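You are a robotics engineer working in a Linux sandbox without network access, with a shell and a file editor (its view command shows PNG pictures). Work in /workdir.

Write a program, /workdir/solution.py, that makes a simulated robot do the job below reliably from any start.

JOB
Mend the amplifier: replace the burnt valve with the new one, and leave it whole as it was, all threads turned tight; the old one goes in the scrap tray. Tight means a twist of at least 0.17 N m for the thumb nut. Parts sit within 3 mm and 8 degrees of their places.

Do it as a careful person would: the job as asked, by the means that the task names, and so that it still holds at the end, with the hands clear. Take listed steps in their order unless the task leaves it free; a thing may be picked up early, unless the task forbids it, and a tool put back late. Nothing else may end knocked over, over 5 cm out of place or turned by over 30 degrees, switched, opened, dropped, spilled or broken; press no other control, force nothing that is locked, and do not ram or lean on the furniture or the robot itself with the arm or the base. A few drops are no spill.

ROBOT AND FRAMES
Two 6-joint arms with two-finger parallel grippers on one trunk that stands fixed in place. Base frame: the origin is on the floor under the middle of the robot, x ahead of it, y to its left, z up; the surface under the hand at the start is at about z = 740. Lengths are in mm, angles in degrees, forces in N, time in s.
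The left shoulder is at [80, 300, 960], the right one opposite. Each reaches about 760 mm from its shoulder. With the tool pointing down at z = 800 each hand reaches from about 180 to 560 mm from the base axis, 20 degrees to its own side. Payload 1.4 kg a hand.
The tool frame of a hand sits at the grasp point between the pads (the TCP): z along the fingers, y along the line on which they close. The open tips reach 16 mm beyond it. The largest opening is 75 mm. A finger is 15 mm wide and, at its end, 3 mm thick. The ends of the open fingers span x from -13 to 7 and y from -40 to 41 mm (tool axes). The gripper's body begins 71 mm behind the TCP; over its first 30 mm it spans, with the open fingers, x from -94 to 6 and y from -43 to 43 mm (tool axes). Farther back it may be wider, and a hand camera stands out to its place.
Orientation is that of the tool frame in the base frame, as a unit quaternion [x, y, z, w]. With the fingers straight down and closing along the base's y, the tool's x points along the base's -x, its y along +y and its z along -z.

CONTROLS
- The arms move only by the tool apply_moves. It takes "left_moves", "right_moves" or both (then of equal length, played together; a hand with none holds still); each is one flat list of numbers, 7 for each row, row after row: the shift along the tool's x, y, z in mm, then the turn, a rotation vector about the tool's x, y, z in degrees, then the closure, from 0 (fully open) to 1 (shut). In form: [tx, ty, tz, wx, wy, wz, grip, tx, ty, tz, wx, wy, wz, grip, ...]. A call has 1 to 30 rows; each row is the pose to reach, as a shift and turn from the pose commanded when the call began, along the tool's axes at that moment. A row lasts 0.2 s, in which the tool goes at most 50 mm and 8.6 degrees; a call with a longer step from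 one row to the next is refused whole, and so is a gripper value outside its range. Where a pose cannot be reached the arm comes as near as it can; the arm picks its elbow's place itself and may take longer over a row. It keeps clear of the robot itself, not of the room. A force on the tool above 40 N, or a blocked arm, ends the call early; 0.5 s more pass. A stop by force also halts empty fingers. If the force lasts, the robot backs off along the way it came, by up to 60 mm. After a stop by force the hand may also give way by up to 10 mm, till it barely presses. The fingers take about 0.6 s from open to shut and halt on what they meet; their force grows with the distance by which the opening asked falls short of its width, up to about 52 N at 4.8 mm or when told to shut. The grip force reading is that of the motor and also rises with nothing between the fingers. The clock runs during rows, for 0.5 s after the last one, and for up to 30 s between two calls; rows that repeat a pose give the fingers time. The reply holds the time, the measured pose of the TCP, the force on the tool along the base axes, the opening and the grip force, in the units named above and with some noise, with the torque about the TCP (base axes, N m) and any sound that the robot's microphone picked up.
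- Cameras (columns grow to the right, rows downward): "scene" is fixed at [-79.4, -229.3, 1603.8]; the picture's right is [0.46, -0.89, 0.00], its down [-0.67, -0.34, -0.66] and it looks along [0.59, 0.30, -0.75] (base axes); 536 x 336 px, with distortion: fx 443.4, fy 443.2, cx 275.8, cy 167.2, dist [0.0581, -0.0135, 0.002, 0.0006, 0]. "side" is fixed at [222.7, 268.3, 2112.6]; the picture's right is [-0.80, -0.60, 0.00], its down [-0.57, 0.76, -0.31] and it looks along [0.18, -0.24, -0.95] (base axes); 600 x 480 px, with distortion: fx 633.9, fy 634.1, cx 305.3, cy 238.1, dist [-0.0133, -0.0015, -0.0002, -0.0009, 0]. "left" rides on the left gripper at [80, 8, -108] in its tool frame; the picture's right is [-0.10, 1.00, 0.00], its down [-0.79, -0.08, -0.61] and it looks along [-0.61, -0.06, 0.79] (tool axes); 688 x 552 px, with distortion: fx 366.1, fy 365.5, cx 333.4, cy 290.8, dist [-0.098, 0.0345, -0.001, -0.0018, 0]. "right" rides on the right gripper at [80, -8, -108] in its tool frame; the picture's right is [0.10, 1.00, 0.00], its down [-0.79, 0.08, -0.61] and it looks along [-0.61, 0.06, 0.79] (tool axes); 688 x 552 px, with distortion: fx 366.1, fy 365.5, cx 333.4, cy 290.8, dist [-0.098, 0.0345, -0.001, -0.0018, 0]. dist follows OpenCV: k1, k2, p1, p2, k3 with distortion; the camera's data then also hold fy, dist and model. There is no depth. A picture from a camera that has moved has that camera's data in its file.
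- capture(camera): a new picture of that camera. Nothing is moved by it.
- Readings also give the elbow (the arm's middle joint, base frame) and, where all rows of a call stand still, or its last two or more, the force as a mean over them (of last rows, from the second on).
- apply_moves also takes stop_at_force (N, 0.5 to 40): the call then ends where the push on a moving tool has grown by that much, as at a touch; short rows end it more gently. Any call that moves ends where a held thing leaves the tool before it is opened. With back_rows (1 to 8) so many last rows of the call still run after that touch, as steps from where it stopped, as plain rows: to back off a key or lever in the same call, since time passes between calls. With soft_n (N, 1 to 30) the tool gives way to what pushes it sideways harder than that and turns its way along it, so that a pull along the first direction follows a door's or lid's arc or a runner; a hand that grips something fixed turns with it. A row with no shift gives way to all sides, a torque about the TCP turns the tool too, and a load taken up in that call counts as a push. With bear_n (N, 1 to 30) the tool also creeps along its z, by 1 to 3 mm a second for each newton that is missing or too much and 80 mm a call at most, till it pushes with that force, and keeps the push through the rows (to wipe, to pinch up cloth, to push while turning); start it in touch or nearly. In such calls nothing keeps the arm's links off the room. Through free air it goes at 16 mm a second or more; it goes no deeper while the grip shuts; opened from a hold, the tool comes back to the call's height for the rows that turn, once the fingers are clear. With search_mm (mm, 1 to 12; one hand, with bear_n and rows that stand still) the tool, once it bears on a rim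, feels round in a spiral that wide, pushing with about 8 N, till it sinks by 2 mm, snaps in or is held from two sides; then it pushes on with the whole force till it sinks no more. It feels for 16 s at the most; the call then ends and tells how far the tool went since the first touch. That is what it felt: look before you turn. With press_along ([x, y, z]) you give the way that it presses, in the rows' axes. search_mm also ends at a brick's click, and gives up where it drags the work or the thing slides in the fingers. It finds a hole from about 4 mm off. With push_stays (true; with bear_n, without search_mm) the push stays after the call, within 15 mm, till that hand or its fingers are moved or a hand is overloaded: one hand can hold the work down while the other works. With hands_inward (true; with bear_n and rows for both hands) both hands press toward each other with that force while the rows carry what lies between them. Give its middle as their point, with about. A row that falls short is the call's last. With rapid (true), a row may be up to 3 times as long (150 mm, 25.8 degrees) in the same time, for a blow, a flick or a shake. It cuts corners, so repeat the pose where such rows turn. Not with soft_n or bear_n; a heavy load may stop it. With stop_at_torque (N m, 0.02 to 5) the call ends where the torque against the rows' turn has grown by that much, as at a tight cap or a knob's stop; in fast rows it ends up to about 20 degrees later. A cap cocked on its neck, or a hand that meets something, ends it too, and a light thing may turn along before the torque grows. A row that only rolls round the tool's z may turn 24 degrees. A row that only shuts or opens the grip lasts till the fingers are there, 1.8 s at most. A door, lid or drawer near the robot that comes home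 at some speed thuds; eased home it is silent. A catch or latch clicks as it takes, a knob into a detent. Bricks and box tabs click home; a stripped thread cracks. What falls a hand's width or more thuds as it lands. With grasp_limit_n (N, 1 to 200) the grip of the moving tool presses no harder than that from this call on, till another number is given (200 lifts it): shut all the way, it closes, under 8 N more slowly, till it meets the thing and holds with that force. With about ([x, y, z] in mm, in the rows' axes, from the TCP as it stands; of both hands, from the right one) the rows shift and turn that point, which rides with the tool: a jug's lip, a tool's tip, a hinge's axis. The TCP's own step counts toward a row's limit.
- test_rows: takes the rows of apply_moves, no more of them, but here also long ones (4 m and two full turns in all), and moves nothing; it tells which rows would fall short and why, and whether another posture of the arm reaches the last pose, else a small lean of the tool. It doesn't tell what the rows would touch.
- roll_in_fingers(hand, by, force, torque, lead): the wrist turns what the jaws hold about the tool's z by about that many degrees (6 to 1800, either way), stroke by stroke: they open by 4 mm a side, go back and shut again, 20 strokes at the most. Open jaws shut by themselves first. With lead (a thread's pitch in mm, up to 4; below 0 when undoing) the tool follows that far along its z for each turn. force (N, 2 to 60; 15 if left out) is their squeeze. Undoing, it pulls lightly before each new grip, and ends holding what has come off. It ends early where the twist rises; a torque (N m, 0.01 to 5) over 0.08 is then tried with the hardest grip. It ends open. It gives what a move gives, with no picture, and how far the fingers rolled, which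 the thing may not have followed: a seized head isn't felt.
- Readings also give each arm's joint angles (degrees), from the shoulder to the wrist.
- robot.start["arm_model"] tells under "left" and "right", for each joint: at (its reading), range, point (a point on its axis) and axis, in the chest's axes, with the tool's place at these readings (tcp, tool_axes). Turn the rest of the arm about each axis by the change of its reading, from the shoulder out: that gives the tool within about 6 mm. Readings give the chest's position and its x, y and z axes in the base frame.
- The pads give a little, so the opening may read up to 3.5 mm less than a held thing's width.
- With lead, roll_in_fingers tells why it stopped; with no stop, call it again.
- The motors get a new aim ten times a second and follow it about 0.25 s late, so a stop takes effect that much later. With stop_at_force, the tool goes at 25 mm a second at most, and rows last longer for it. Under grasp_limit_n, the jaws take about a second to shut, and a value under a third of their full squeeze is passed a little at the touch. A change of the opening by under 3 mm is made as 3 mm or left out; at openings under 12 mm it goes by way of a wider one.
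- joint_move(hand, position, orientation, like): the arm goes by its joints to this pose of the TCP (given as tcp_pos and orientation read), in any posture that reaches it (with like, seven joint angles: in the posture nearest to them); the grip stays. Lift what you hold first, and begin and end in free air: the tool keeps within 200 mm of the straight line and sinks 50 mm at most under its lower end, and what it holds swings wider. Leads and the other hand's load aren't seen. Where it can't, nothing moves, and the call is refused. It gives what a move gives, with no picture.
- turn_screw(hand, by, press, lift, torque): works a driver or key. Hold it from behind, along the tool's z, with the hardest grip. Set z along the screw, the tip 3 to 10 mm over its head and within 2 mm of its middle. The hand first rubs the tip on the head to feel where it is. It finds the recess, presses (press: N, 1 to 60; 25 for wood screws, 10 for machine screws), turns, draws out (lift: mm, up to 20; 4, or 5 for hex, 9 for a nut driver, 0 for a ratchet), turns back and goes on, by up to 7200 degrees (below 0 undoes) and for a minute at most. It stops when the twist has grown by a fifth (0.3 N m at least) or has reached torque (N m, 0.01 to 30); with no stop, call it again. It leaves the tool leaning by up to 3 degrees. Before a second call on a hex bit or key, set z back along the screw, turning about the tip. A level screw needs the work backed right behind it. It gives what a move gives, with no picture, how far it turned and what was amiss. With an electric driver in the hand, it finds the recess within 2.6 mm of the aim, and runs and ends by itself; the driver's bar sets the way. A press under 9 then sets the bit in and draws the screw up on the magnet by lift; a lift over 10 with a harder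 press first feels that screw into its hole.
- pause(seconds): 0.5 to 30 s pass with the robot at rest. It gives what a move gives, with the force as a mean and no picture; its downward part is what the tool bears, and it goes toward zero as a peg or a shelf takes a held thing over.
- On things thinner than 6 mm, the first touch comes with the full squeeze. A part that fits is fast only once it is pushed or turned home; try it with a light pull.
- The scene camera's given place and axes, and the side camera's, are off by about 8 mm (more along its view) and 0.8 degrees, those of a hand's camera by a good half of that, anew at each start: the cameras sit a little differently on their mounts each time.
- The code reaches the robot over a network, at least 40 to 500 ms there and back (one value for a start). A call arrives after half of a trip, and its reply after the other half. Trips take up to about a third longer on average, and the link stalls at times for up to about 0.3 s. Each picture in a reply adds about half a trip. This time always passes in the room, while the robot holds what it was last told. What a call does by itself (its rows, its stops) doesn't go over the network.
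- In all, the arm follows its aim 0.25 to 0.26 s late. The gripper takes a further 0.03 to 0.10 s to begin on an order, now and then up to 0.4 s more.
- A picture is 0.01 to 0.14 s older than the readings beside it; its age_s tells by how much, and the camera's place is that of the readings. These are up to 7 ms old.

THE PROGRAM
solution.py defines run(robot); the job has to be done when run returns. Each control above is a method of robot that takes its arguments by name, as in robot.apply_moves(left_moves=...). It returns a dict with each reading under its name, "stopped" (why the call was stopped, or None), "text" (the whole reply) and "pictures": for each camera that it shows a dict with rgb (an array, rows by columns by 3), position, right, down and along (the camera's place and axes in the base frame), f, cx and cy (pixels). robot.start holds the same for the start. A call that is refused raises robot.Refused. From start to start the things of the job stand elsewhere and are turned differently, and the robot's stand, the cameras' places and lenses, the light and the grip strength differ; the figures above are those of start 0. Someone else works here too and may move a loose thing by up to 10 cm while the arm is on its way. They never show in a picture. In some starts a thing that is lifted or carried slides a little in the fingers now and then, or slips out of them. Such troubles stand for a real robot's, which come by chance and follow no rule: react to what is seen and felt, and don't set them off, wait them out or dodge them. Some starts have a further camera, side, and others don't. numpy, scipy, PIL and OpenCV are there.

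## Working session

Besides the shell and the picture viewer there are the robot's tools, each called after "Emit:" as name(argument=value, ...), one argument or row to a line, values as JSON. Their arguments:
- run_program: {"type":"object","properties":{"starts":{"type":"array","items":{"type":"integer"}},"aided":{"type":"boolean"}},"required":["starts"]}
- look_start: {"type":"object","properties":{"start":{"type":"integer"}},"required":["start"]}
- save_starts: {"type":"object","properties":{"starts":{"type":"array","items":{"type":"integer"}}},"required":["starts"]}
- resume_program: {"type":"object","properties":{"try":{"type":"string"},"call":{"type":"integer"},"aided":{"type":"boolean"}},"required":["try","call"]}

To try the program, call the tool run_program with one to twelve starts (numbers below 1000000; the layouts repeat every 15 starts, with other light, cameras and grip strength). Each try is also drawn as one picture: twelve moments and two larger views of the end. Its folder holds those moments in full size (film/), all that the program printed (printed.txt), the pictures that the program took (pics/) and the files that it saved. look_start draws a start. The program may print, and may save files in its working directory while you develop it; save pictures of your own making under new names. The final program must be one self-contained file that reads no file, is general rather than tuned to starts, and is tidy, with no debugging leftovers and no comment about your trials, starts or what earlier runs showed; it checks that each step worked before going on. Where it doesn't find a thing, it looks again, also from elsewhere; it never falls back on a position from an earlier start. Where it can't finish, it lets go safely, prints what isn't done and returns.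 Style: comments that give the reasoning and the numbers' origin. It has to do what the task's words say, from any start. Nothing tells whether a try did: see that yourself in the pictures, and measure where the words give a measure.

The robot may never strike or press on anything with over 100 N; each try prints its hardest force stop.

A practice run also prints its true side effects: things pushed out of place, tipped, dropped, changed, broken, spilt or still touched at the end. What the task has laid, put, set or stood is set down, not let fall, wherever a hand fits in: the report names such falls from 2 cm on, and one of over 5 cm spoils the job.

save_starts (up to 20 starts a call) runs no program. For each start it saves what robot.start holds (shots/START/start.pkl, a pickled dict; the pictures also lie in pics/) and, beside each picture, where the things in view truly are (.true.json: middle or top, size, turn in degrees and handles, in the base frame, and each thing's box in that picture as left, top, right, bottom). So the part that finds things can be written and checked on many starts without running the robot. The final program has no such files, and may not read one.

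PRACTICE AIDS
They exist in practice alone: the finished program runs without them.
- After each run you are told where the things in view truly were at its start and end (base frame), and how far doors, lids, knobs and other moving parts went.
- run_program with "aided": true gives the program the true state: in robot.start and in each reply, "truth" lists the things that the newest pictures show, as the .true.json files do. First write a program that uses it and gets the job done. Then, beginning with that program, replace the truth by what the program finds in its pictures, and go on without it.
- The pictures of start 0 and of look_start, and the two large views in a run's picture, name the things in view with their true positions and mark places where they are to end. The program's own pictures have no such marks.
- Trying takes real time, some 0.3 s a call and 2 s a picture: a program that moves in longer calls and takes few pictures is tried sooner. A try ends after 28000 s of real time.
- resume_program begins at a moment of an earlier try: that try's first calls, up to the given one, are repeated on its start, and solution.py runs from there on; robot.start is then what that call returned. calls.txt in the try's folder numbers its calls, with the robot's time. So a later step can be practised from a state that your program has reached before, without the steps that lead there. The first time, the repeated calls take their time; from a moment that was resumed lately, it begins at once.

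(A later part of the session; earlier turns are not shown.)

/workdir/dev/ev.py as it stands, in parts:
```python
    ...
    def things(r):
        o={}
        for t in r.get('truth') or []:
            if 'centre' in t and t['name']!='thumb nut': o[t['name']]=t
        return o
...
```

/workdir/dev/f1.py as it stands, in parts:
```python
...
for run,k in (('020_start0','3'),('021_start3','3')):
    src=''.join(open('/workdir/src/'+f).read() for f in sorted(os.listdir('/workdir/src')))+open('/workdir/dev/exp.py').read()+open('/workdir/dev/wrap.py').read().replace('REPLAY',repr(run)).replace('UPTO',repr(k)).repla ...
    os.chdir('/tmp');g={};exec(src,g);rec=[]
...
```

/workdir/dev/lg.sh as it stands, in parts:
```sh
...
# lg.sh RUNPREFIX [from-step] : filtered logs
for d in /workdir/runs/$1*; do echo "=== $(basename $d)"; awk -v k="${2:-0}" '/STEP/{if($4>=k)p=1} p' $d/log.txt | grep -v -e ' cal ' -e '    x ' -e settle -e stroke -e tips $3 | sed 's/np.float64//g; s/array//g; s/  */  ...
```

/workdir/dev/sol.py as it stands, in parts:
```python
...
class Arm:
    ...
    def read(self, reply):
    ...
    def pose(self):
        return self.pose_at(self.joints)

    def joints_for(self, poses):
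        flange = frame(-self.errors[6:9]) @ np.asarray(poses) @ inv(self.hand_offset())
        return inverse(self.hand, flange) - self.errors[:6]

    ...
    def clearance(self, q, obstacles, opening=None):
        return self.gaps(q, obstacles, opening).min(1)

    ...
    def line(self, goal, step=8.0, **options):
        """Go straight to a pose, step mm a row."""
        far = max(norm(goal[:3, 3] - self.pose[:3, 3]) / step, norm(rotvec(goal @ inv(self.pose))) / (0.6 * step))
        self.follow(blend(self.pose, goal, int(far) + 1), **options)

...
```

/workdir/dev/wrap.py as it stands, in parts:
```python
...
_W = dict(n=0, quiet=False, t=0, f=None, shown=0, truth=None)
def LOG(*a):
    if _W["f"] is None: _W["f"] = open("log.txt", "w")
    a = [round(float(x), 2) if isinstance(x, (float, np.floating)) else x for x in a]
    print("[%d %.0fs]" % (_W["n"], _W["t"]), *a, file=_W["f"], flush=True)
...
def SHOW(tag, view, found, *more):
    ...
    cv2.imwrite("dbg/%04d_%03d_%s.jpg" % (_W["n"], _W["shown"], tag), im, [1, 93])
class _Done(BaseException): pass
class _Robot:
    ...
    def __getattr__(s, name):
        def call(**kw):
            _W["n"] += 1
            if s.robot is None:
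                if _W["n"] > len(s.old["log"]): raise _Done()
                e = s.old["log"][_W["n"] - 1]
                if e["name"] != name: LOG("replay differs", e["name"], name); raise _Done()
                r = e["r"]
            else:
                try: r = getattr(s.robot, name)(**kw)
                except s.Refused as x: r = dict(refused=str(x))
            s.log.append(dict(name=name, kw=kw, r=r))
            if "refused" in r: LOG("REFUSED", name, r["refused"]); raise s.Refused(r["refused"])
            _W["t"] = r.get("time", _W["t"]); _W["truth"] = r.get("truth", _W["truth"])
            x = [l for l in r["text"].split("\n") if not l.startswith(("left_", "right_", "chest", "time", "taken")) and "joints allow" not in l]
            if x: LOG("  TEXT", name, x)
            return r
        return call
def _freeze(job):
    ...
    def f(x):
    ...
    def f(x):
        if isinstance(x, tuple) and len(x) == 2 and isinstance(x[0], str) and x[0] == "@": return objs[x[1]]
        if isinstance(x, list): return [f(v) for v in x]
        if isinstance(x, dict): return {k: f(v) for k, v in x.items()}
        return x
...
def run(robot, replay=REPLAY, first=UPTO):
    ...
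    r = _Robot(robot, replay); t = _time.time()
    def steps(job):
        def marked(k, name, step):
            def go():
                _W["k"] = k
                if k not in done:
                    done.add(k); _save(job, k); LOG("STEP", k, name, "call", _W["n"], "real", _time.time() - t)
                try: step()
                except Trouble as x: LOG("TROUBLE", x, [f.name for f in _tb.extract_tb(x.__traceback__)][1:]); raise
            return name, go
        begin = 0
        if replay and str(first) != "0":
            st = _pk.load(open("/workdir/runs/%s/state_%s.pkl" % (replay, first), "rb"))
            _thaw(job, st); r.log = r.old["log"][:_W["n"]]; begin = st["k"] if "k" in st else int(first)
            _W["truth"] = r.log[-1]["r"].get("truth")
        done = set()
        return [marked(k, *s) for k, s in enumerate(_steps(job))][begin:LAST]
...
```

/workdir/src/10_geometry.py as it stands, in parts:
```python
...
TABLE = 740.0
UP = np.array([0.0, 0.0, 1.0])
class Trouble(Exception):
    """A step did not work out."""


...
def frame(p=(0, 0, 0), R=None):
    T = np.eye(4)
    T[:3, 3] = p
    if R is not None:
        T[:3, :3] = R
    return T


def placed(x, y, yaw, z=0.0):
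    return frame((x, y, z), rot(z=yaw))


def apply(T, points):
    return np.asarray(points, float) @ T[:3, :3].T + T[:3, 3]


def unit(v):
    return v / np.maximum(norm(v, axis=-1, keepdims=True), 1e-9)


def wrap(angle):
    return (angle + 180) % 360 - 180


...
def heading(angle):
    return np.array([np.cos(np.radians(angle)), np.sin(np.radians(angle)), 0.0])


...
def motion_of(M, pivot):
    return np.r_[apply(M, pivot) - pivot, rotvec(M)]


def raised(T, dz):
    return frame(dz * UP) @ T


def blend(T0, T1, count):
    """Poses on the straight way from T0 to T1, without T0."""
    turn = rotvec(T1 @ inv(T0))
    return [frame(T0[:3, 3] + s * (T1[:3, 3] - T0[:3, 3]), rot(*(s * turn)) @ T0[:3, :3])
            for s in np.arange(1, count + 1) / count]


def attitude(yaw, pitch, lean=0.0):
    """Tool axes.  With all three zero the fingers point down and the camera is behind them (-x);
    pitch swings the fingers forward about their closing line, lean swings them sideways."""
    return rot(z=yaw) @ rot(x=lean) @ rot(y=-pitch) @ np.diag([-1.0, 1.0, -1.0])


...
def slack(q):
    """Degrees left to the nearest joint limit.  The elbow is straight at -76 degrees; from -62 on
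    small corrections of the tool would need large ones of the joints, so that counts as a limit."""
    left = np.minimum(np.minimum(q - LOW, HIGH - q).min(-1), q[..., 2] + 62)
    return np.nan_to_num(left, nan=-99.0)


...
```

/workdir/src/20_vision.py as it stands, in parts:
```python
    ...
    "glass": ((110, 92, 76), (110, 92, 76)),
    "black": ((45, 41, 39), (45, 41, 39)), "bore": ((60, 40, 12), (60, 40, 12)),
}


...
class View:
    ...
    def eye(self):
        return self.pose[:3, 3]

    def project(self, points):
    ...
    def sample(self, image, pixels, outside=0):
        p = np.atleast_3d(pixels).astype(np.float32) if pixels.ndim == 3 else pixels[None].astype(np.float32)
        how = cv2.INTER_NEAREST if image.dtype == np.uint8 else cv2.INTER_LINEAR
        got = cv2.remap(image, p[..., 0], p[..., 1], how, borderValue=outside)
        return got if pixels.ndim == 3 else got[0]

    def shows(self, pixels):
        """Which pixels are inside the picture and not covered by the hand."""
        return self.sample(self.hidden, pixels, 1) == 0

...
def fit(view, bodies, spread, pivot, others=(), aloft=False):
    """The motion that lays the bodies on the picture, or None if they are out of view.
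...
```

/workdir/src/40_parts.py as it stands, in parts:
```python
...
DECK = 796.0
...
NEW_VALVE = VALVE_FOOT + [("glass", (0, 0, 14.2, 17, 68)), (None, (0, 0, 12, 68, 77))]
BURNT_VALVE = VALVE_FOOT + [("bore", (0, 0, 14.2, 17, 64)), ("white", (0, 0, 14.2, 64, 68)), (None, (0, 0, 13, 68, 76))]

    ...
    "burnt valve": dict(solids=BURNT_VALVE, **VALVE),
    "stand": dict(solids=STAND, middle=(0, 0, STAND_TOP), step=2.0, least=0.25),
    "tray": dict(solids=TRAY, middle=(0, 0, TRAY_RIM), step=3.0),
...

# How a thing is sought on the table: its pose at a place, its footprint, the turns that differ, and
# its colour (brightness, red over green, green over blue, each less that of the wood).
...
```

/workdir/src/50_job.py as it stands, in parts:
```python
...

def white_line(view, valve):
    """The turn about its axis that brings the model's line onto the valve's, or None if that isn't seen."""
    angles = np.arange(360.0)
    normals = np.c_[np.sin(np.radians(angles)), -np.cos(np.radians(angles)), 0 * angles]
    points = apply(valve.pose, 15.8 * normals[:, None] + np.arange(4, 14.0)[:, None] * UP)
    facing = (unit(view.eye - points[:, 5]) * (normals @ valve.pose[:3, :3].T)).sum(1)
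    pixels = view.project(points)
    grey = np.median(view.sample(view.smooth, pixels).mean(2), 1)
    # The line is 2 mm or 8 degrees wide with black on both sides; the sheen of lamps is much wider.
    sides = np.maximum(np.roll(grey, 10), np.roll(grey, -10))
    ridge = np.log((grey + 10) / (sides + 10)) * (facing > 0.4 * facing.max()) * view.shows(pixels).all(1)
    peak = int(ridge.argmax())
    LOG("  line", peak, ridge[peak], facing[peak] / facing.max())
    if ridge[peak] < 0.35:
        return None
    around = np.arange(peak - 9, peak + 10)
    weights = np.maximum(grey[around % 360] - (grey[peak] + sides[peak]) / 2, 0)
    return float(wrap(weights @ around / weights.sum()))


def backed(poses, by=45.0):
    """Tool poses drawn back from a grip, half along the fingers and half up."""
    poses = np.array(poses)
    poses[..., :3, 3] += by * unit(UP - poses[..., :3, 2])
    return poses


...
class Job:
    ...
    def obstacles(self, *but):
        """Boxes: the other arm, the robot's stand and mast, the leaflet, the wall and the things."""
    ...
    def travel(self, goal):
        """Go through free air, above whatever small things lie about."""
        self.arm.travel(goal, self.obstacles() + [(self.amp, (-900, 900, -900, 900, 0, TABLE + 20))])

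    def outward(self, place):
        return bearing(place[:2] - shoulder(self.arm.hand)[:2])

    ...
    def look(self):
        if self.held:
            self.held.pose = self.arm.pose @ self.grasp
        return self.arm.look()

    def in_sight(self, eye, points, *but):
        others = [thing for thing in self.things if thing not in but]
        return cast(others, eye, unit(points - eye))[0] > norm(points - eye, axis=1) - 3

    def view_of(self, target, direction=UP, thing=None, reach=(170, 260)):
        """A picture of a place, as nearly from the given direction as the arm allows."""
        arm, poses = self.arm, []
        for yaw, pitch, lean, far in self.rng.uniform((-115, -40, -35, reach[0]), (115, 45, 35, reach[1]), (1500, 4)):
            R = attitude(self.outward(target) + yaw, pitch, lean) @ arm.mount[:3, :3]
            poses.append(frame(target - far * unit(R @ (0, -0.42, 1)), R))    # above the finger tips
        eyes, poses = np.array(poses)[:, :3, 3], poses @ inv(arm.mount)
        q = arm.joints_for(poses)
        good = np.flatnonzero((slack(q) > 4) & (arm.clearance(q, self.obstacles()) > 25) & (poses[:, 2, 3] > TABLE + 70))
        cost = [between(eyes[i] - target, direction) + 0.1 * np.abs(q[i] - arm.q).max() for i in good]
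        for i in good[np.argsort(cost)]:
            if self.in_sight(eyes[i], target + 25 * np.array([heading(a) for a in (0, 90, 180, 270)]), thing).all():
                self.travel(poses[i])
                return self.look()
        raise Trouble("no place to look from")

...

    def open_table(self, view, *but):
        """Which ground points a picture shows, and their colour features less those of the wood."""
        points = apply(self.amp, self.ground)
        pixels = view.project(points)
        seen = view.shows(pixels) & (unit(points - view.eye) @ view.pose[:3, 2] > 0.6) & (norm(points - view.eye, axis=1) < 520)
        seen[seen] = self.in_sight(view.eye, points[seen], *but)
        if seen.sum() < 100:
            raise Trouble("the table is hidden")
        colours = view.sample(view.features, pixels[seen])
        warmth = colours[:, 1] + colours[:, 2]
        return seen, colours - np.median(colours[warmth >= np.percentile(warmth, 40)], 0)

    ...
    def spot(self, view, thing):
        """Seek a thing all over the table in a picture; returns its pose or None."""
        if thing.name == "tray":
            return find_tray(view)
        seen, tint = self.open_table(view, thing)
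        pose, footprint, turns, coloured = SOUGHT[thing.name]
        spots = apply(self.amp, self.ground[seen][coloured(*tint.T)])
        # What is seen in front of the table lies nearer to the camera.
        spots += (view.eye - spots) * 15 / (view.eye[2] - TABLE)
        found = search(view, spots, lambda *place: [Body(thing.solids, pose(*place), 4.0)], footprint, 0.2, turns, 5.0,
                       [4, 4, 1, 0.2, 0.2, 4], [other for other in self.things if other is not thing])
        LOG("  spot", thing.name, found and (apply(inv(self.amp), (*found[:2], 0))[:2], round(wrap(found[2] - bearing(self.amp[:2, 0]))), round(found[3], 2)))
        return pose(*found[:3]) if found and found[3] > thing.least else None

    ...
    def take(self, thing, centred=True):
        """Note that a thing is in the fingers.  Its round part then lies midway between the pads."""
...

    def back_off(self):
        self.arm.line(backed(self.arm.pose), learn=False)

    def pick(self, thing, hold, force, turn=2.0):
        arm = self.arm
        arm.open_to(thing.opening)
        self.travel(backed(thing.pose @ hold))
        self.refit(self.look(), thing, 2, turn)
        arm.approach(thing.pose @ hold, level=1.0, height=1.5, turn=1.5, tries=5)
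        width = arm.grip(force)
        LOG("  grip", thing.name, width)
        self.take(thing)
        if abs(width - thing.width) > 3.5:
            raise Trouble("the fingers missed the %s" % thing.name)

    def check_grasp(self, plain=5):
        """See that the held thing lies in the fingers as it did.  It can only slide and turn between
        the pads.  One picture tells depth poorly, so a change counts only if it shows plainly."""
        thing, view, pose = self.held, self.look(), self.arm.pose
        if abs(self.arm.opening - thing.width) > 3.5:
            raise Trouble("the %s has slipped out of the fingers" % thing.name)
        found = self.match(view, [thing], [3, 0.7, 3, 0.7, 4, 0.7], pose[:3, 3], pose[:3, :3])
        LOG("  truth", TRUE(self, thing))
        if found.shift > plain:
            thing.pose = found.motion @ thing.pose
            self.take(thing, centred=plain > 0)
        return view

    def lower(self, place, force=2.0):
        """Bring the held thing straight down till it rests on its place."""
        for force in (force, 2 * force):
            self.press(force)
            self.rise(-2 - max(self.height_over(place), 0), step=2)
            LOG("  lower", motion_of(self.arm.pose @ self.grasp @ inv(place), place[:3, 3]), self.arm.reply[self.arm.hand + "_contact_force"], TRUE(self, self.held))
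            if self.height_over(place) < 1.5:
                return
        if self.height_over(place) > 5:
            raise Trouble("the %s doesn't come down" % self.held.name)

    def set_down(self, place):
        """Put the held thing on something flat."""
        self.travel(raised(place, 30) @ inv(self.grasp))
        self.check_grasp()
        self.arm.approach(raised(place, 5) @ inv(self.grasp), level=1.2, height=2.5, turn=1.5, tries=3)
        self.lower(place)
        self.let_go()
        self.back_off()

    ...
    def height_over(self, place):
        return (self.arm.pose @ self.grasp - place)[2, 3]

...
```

```bash
cd /workdir
python - <<'E'
def sub(f,a,b):
    s=open(f).read();assert s.count(a)==1,(f,a,s.count(a));open(f,'w').write(s.replace(a,b))
sub('dev/wrap.py','''            if x: LOG("  TEXT", name, x)
''','''            if x: LOG("  TEXT", name, x)
            if "left_tcp_pos" in r and r.get("truth") and _W.get("job") and _W["job"].arm: _watch(_W["job"], r)
''')
sub('dev/wrap.py','''class _Done(''','''def _watch(job, r):
    import copy
    arm = copy.copy(job.arm); arm.read(r); pose = arm.pose; last = _W.setdefault("last", {})
    for t in r["truth"]:
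        if "centre" not in t or t["name"] == "leaflet": continue
        c = np.array(t["centre"]); name = t["name"]
        near = norm(c - pose[:3, 3]) < (90 if "cage" in name else 60)
        mine = job.held is not None and job.held.name in name and near
        if name == "thumb nut":
            if mine: name = "held nut"
            else:
                old = last.setdefault("nuts", [])
                if not near and not any(norm(c - o) < 9 for o in old): LOG("EVENT nut at", c, "tilt", t.get("tilt"))
                old.append(c) if not any(norm(c - o) < 2 for o in old) else None
                continue
        rel = apply(inv(pose), c)
        if name in last:
            n, c0, rel0, mine0, near0, t0 = last[name]
            if mine and mine0 and _W["n"] - n < 4:
                if norm(rel - rel0) > 3 and arm.closure == 1: LOG("EVENT slide", name, (rel - rel0).round(1), "z", c[2], "tilt", t0.get("tilt"), t.get("tilt"))
            elif name != "held nut" and not mine0 and not mine and norm(c - c0) > (12 if near or near0 else 3): LOG("EVENT moved", name, c0, c, t0.get("yaw"), t.get("yaw"), "since", n, "hand", pose[:3, 3].round())
            elif name != "held nut" and mine0 and not mine and norm(c - c0) > 19: LOG("EVENT fell", name, c0, c, t.get("tilt"))
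        last[name] = (_W["n"], c, rel, mine, near, t)
class _Done(''')
sub('dev/wrap.py','''    def steps(job):
''','''    def steps(job):
        _W["job"] = job
''')
sub('dev/wrap.py','''                try: step()
                except Trouble as x: LOG("TROUBLE", x, [f.name for f in _tb.extract_tb(x.__traceback__)][1:]); raise''','''                try: step()
                except Trouble as x: LOG("TROUBLE", x, [f.name for f in _tb.extract_tb(x.__traceback__)][1:]); raise
                except Exception: LOG("CRASH", _tb.format_exc()); raise''')

# ---- parts
sub('src/20_vision.py','''"bore": ((60, 40, 12), (60, 40, 12)),
''','''"bore": ((60, 40, 12), (60, 40, 12)),
    "milk": ((170, 160, 145), (170, 160, 145)),
''')
sub('src/40_parts.py','''("white", (0, 0, 14.2, 64, 68)), (None, (0, 0, 13, 68, 76))]''','''("milk", (0, 0, 14.2, 64, 67)),
                            ("milk", (0, 0, 13, 67, 70.5)), ("milk", (0, 0, 10.5, 70.5, 74)), ("milk", (0, 0, 6, 74, 77))]''')
sub('src/40_parts.py','''step=2.0, least=0.25),''','''step=2.0, least=0.15),''')
s=open('src/40_parts.py').read()
i=s.index('# How a thing is sought')
s=s[:i]+'''def not_wood(light, red, yellow):
    return red + yellow < -0.5


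# How a thing is sought on the table: its pose at a place, its footprint and height, the turns that
# differ, and its colour (by brightness, red over green, green over blue, each less that of the wood).
SOUGHT = {
    "new valve": (lying, (-32, 36, -14, 14), 15, range(0, 360, 6), not_wood),
    "burnt valve": (lying, (-32, 36, -14, 14), 15, range(0, 360, 6), lambda light, red, yellow: (red + yellow < -0.4) | (light < -0.4)),
    "cage": (lambda *place: placed(*place, TABLE - DECK), (-113, 113, -31, 31), 70, range(0, 180, 4), not_wood),
    "stand": (placed, (-28, 28, -28, 28), 15, range(0, 90, 8), lambda light, red, yellow: (red < -0.1) & (yellow - red > 0.08) & (light > 0)),
}
'''
open('src/40_parts.py','w').write(s)

# ---- job
sub('src/50_job.py','''        pose, footprint, turns, coloured = SOUGHT''','''        pose, footprint, height, turns, coloured = SOUGHT''')
sub('src/50_job.py','''* 15 / (view.eye[2] - TABLE)''','''* height / (view.eye[2] - TABLE)''')
sub('src/50_job.py','''found[3] > thing.least else None''','''found[3] > max(thing.least, 0.22) else None''')
s=open('src/50_job.py').read()
i=s.index('def white_line(');j=s.index('def backed(')
s=s[:i]+'''def sides_shown(pose, eyes):
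    """Which degrees round a valve's base, counted from the model's line, face each eye well enough."""
    x, y, z = apply(inv(pose), np.atleast_2d(eyes)).T
    aside = np.abs(wrap(np.degrees(np.arctan2(x, -y))[:, None] - np.arange(360)))
    return (aside < 58) & (z < 2.5 * np.hypot(x, y))[:, None]


def white_line(view, pose):
    """The turn about its axis that brings the model's line onto that of a valve (or None), and
    the degrees at which it would have shown."""
    angles = np.radians(np.arange(360.0))
    normals = np.c_[np.sin(angles), -np.cos(angles), 0 * angles]
    pixels = view.project(apply(pose, 15.8 * normals[:, None] + np.arange(4, 14.0)[:, None] * UP))
    shown = sides_shown(pose, view.eye)[0] & view.shows(pixels).all(1)
    grey = np.median(view.sample(view.smooth, pixels).mean(2), 1)
    # The line is 2 mm or 8 degrees wide with black on both sides; the sheen of lamps is much wider.
    sides = np.maximum(np.roll(grey, 10), np.roll(grey, -10))
    ridge = np.log((grey + 10) / (sides + 10)) * (np.roll(shown, 8) | np.roll(shown, -8))
    peak = int(ridge.argmax())
    LOG("  line", peak, ridge[peak], shown.sum(), shown[peak])
    if ridge[peak] < 0.3:
        return None, shown
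    around = np.arange(peak - 9, peak + 10)
    weights = np.maximum(grey[around % 360] - (grey[peak] + sides[peak]) / 2, 0)
    return float(wrap(weights @ around / weights.sum())), shown


'''+s[j:]
i=s.index('    def view_of(');j=s.index('    def open_table(')
s=s[:i]+'''    def view_of(self, target, thing=None, reach=(170, 260), worth=None):
        """A picture of a place, from as nearly above as the arm allows, or from where a function of
        the camera's place is greatest (it must be above 0)."""
        arm, poses = self.arm, []
        for yaw, pitch, lean, far in self.rng.uniform((-115, -40, -35, reach[0]), (115, 45, 35, reach[1]), (1500, 4)):
            R = attitude(self.outward(target) + yaw, pitch, lean) @ arm.mount[:3, :3]
            poses.append(frame(target - far * unit(R @ (0, -0.42, 1)), R))    # above the finger tips
        eyes, poses = np.array(poses)[:, :3, 3], poses @ inv(arm.mount)
        q = arm.joints_for(poses)
        score = worth(eyes) if worth else np.degrees(np.arcsin(unit(eyes - target)[:, 2]))
        good = np.flatnonzero((slack(q) > 4) & (arm.clearance(q, self.obstacles()) > 25)
                              & (poses[:, 2, 3] > TABLE + 70) & (score > 0))
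        for i in good[np.argsort(0.1 * np.abs(q[good] - arm.q).max(1) - score[good])]:
            if self.in_sight(eyes[i], target + 25 * np.array([heading(a) for a in (0, 90, 180, 270)]), thing).all():
                self.travel(poses[i])
                return self.look()
        raise Trouble("no place to look from")

    def match(self, view, things, spread, pivot, axes=np.eye(3)):
        """The fit of the things to a picture, or None.  spread: how far they may be off, along and about the axes."""
        others = [thing for thing in self.things if thing not in things]
        found = fit(view, things, np.kron(np.eye(2), axes) * spread, pivot, others, aloft=self.held in things)
        LOG("  match", things[0].name, found and (round(found.quality, 2), round(found.support), motion_of(found.motion, np.array(pivot)), round(found.shift, 1)))
        SHOW("match", view, found)
        return found if found and found.quality >= things[0].least and found.support >= 10 else None

    def correction(self, view, things, spread, pivot):
        """The motion from where the things are thought to be to where they are seen."""
        if not (found := self.match(view, things, spread, pivot)):
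            raise Trouble("the %s is not where it should be" % things[0].name, things[0])
        return found.motion

    def refit(self, view, thing, shift, turn):
        """Correct the pose of a thing that rests on something."""
        spread = [shift, shift, 0.8, 0.2, 0.2, turn]
        thing.pose = self.correction(view, [thing], spread, apply(thing.pose, thing.middle)) @ thing.pose

'''+s[j:]
open('src/50_job.py','w').write(s)
sub('src/10_geometry.py','''    """A step did not work out."""
''','''    """A step did not work out; missing is a thing that wasn't where it should be."""

    def __init__(self, what, missing=None):
        super().__init__(what)
        self.missing = missing
''')
sub('src/50_job.py','''    def back_off(self):
        self.arm.line(backed(self.arm.pose), learn=False)
''','''    def back_off(self):
        """Draw the open hand away from what it has let go, as far as the joints allow."""
        here = self.arm.pose
        for goal in (backed(here), raised(here, 35), backed(here, 25), raised(here, 20), backed(here, 10)):
            if slack(self.arm.joints_for(blend(here, goal, 5))).min() > 0:
                return self.arm.line(goal, learn=False)
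''')
sub('src/50_job.py','''        self.take(thing)
        if abs(width - thing.width) > 3.5:
            raise Trouble("the fingers missed the %s" % thing.name)
''','''        if abs(width - thing.width) > 3.5:
            raise Trouble("the fingers missed the %s" % thing.name, thing)
        self.take(thing)
''')
sub('src/50_job.py','''has slipped out of the fingers" % thing.name)''','''has slipped out of the fingers" % thing.name, thing)''')
sub('src/50_job.py','''        if found.shift > plain:
''','''        if found and found.shift > plain:
''')
sub('src/50_job.py','''    def lower(self, place, force=2.0):''','''    def lower(self, place, force=2.0, within=5.0):''')
sub('src/50_job.py','''        if self.height_over(place) > 5:''','''        if self.height_over(place) > within:''')
sub('src/50_job.py','''        self.lower(place)
''','''        self.lower(place, within=12)
''')
E
grep -n "self.match(" src/*.py; grep -n "view_of(" src/*.py; grep "^\[.*amp " runs/030*/log.txt | cut -c1-260 | sed 's/np.float64//g'
```

```text
src/50_job.py:224:        if not (found := self.match(view, things, spread, pivot)):
src/50_job.py:394:        found = self.match(view, [thing], [3, 0.7, 3, 0.7, 4, 0.7], pose[:3, 3], pose[:3, :3])
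src/55_valves.py:137:            valve.pose = self.match(view, [valve, self.stand], [2, 2, 1, 0.2, 0.2, 0.5], valve.pose[:3, 3]).motion @ valve.pose
src/55_valves.py:179:        return self.match(view, [self.chassis], [1.5, 1.5, 1.2, 0.2, 0.2, 0.3], apply(self.amp, pivot)).motion @ self.amp
src/60_nuts.py:33:        head = apply(self.match(self.look(), [self.cage, nut], [1.2, 1.2, 1.2, 0.2, 0.2, 0.2], head).motion, head)
src/60_nuts.py:92:        seat = self.match(view, [self.cage, self.chassis], [1.2, 1.2, 1.2, 0.2, 0.2, 0.2], seat[:3, 3]).motion @ seat
src/50_job.py:196:    def view_of(self, target, thing=None, reach=(170, 260), worth=None):
src/50_job.py:268:                view = self.view_of(apply(self.amp, (x, y, TABLE + 15)), reach=(240, 330))
src/50_job.py:293:            view = self.view_of(apply(thing.pose, thing.middle), thing=thing, reach=(200, 280))
src/55_valves.py:136:            view = self.view_of(apply(valve.pose, (0, 0, 15)), heading(out + side) + 0.6 * UP, valve, (140, 200))
src/60_nuts.py:168:        self.note_bare(self.view_of(apply(self.amp, (0, -190, TABLE)), reach=(260, 360)))
runs/030_start0/log.txt:[4 4s] amp [((448.1976969195625), (-166.76950777701302), -134.3276889786097, (0.5408388936938336)), ((410.47278274922724), (-160.11533614953265), -134.98730422844986, (0.536276
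runs/030_start12/log.txt:[4 4s] amp [((429.85216769620985), (174.31226346666782), -90.17341922417754, (0.5002390669174597)), ((414.72306825339984), (183.0537523708814), -90.05222223313712, (0.51075989
runs/030_start2/log.txt:[4 4s] amp [((459.4934867327174), (-197.83906876215332), -134.91594467711639, (0.44073857122991567)), ((453.8020039322629), (-206.84746781567398), -134.964408896691, (0.5501787
runs/030_start4/log.txt:[4 4s] amp [((460.6601641293152), (220.26677677342474), -89.45739392133522, (0.506082758466983)), ((467.5580166190589), (217.86145735884176), -90.45660577298445, (0.43019733136
runs/030_start5/log.txt:[4 4s] amp [((475.6708237007896), (124.3118352734709), -90.40509642363916, (0.406249498740851)), ((468.5283721332531), (128.03038274702308), -90.22928032356444, (0.488120078201
runs/030_start9/log.txt:[4 4s] amp [((443.3956903545016), (-234.59125430953975), -135.40033042792552, (0.4053114241082475)), ((425.3793521293158), (-243.46965234582692), -135.3172962009691, (0.3368961
```

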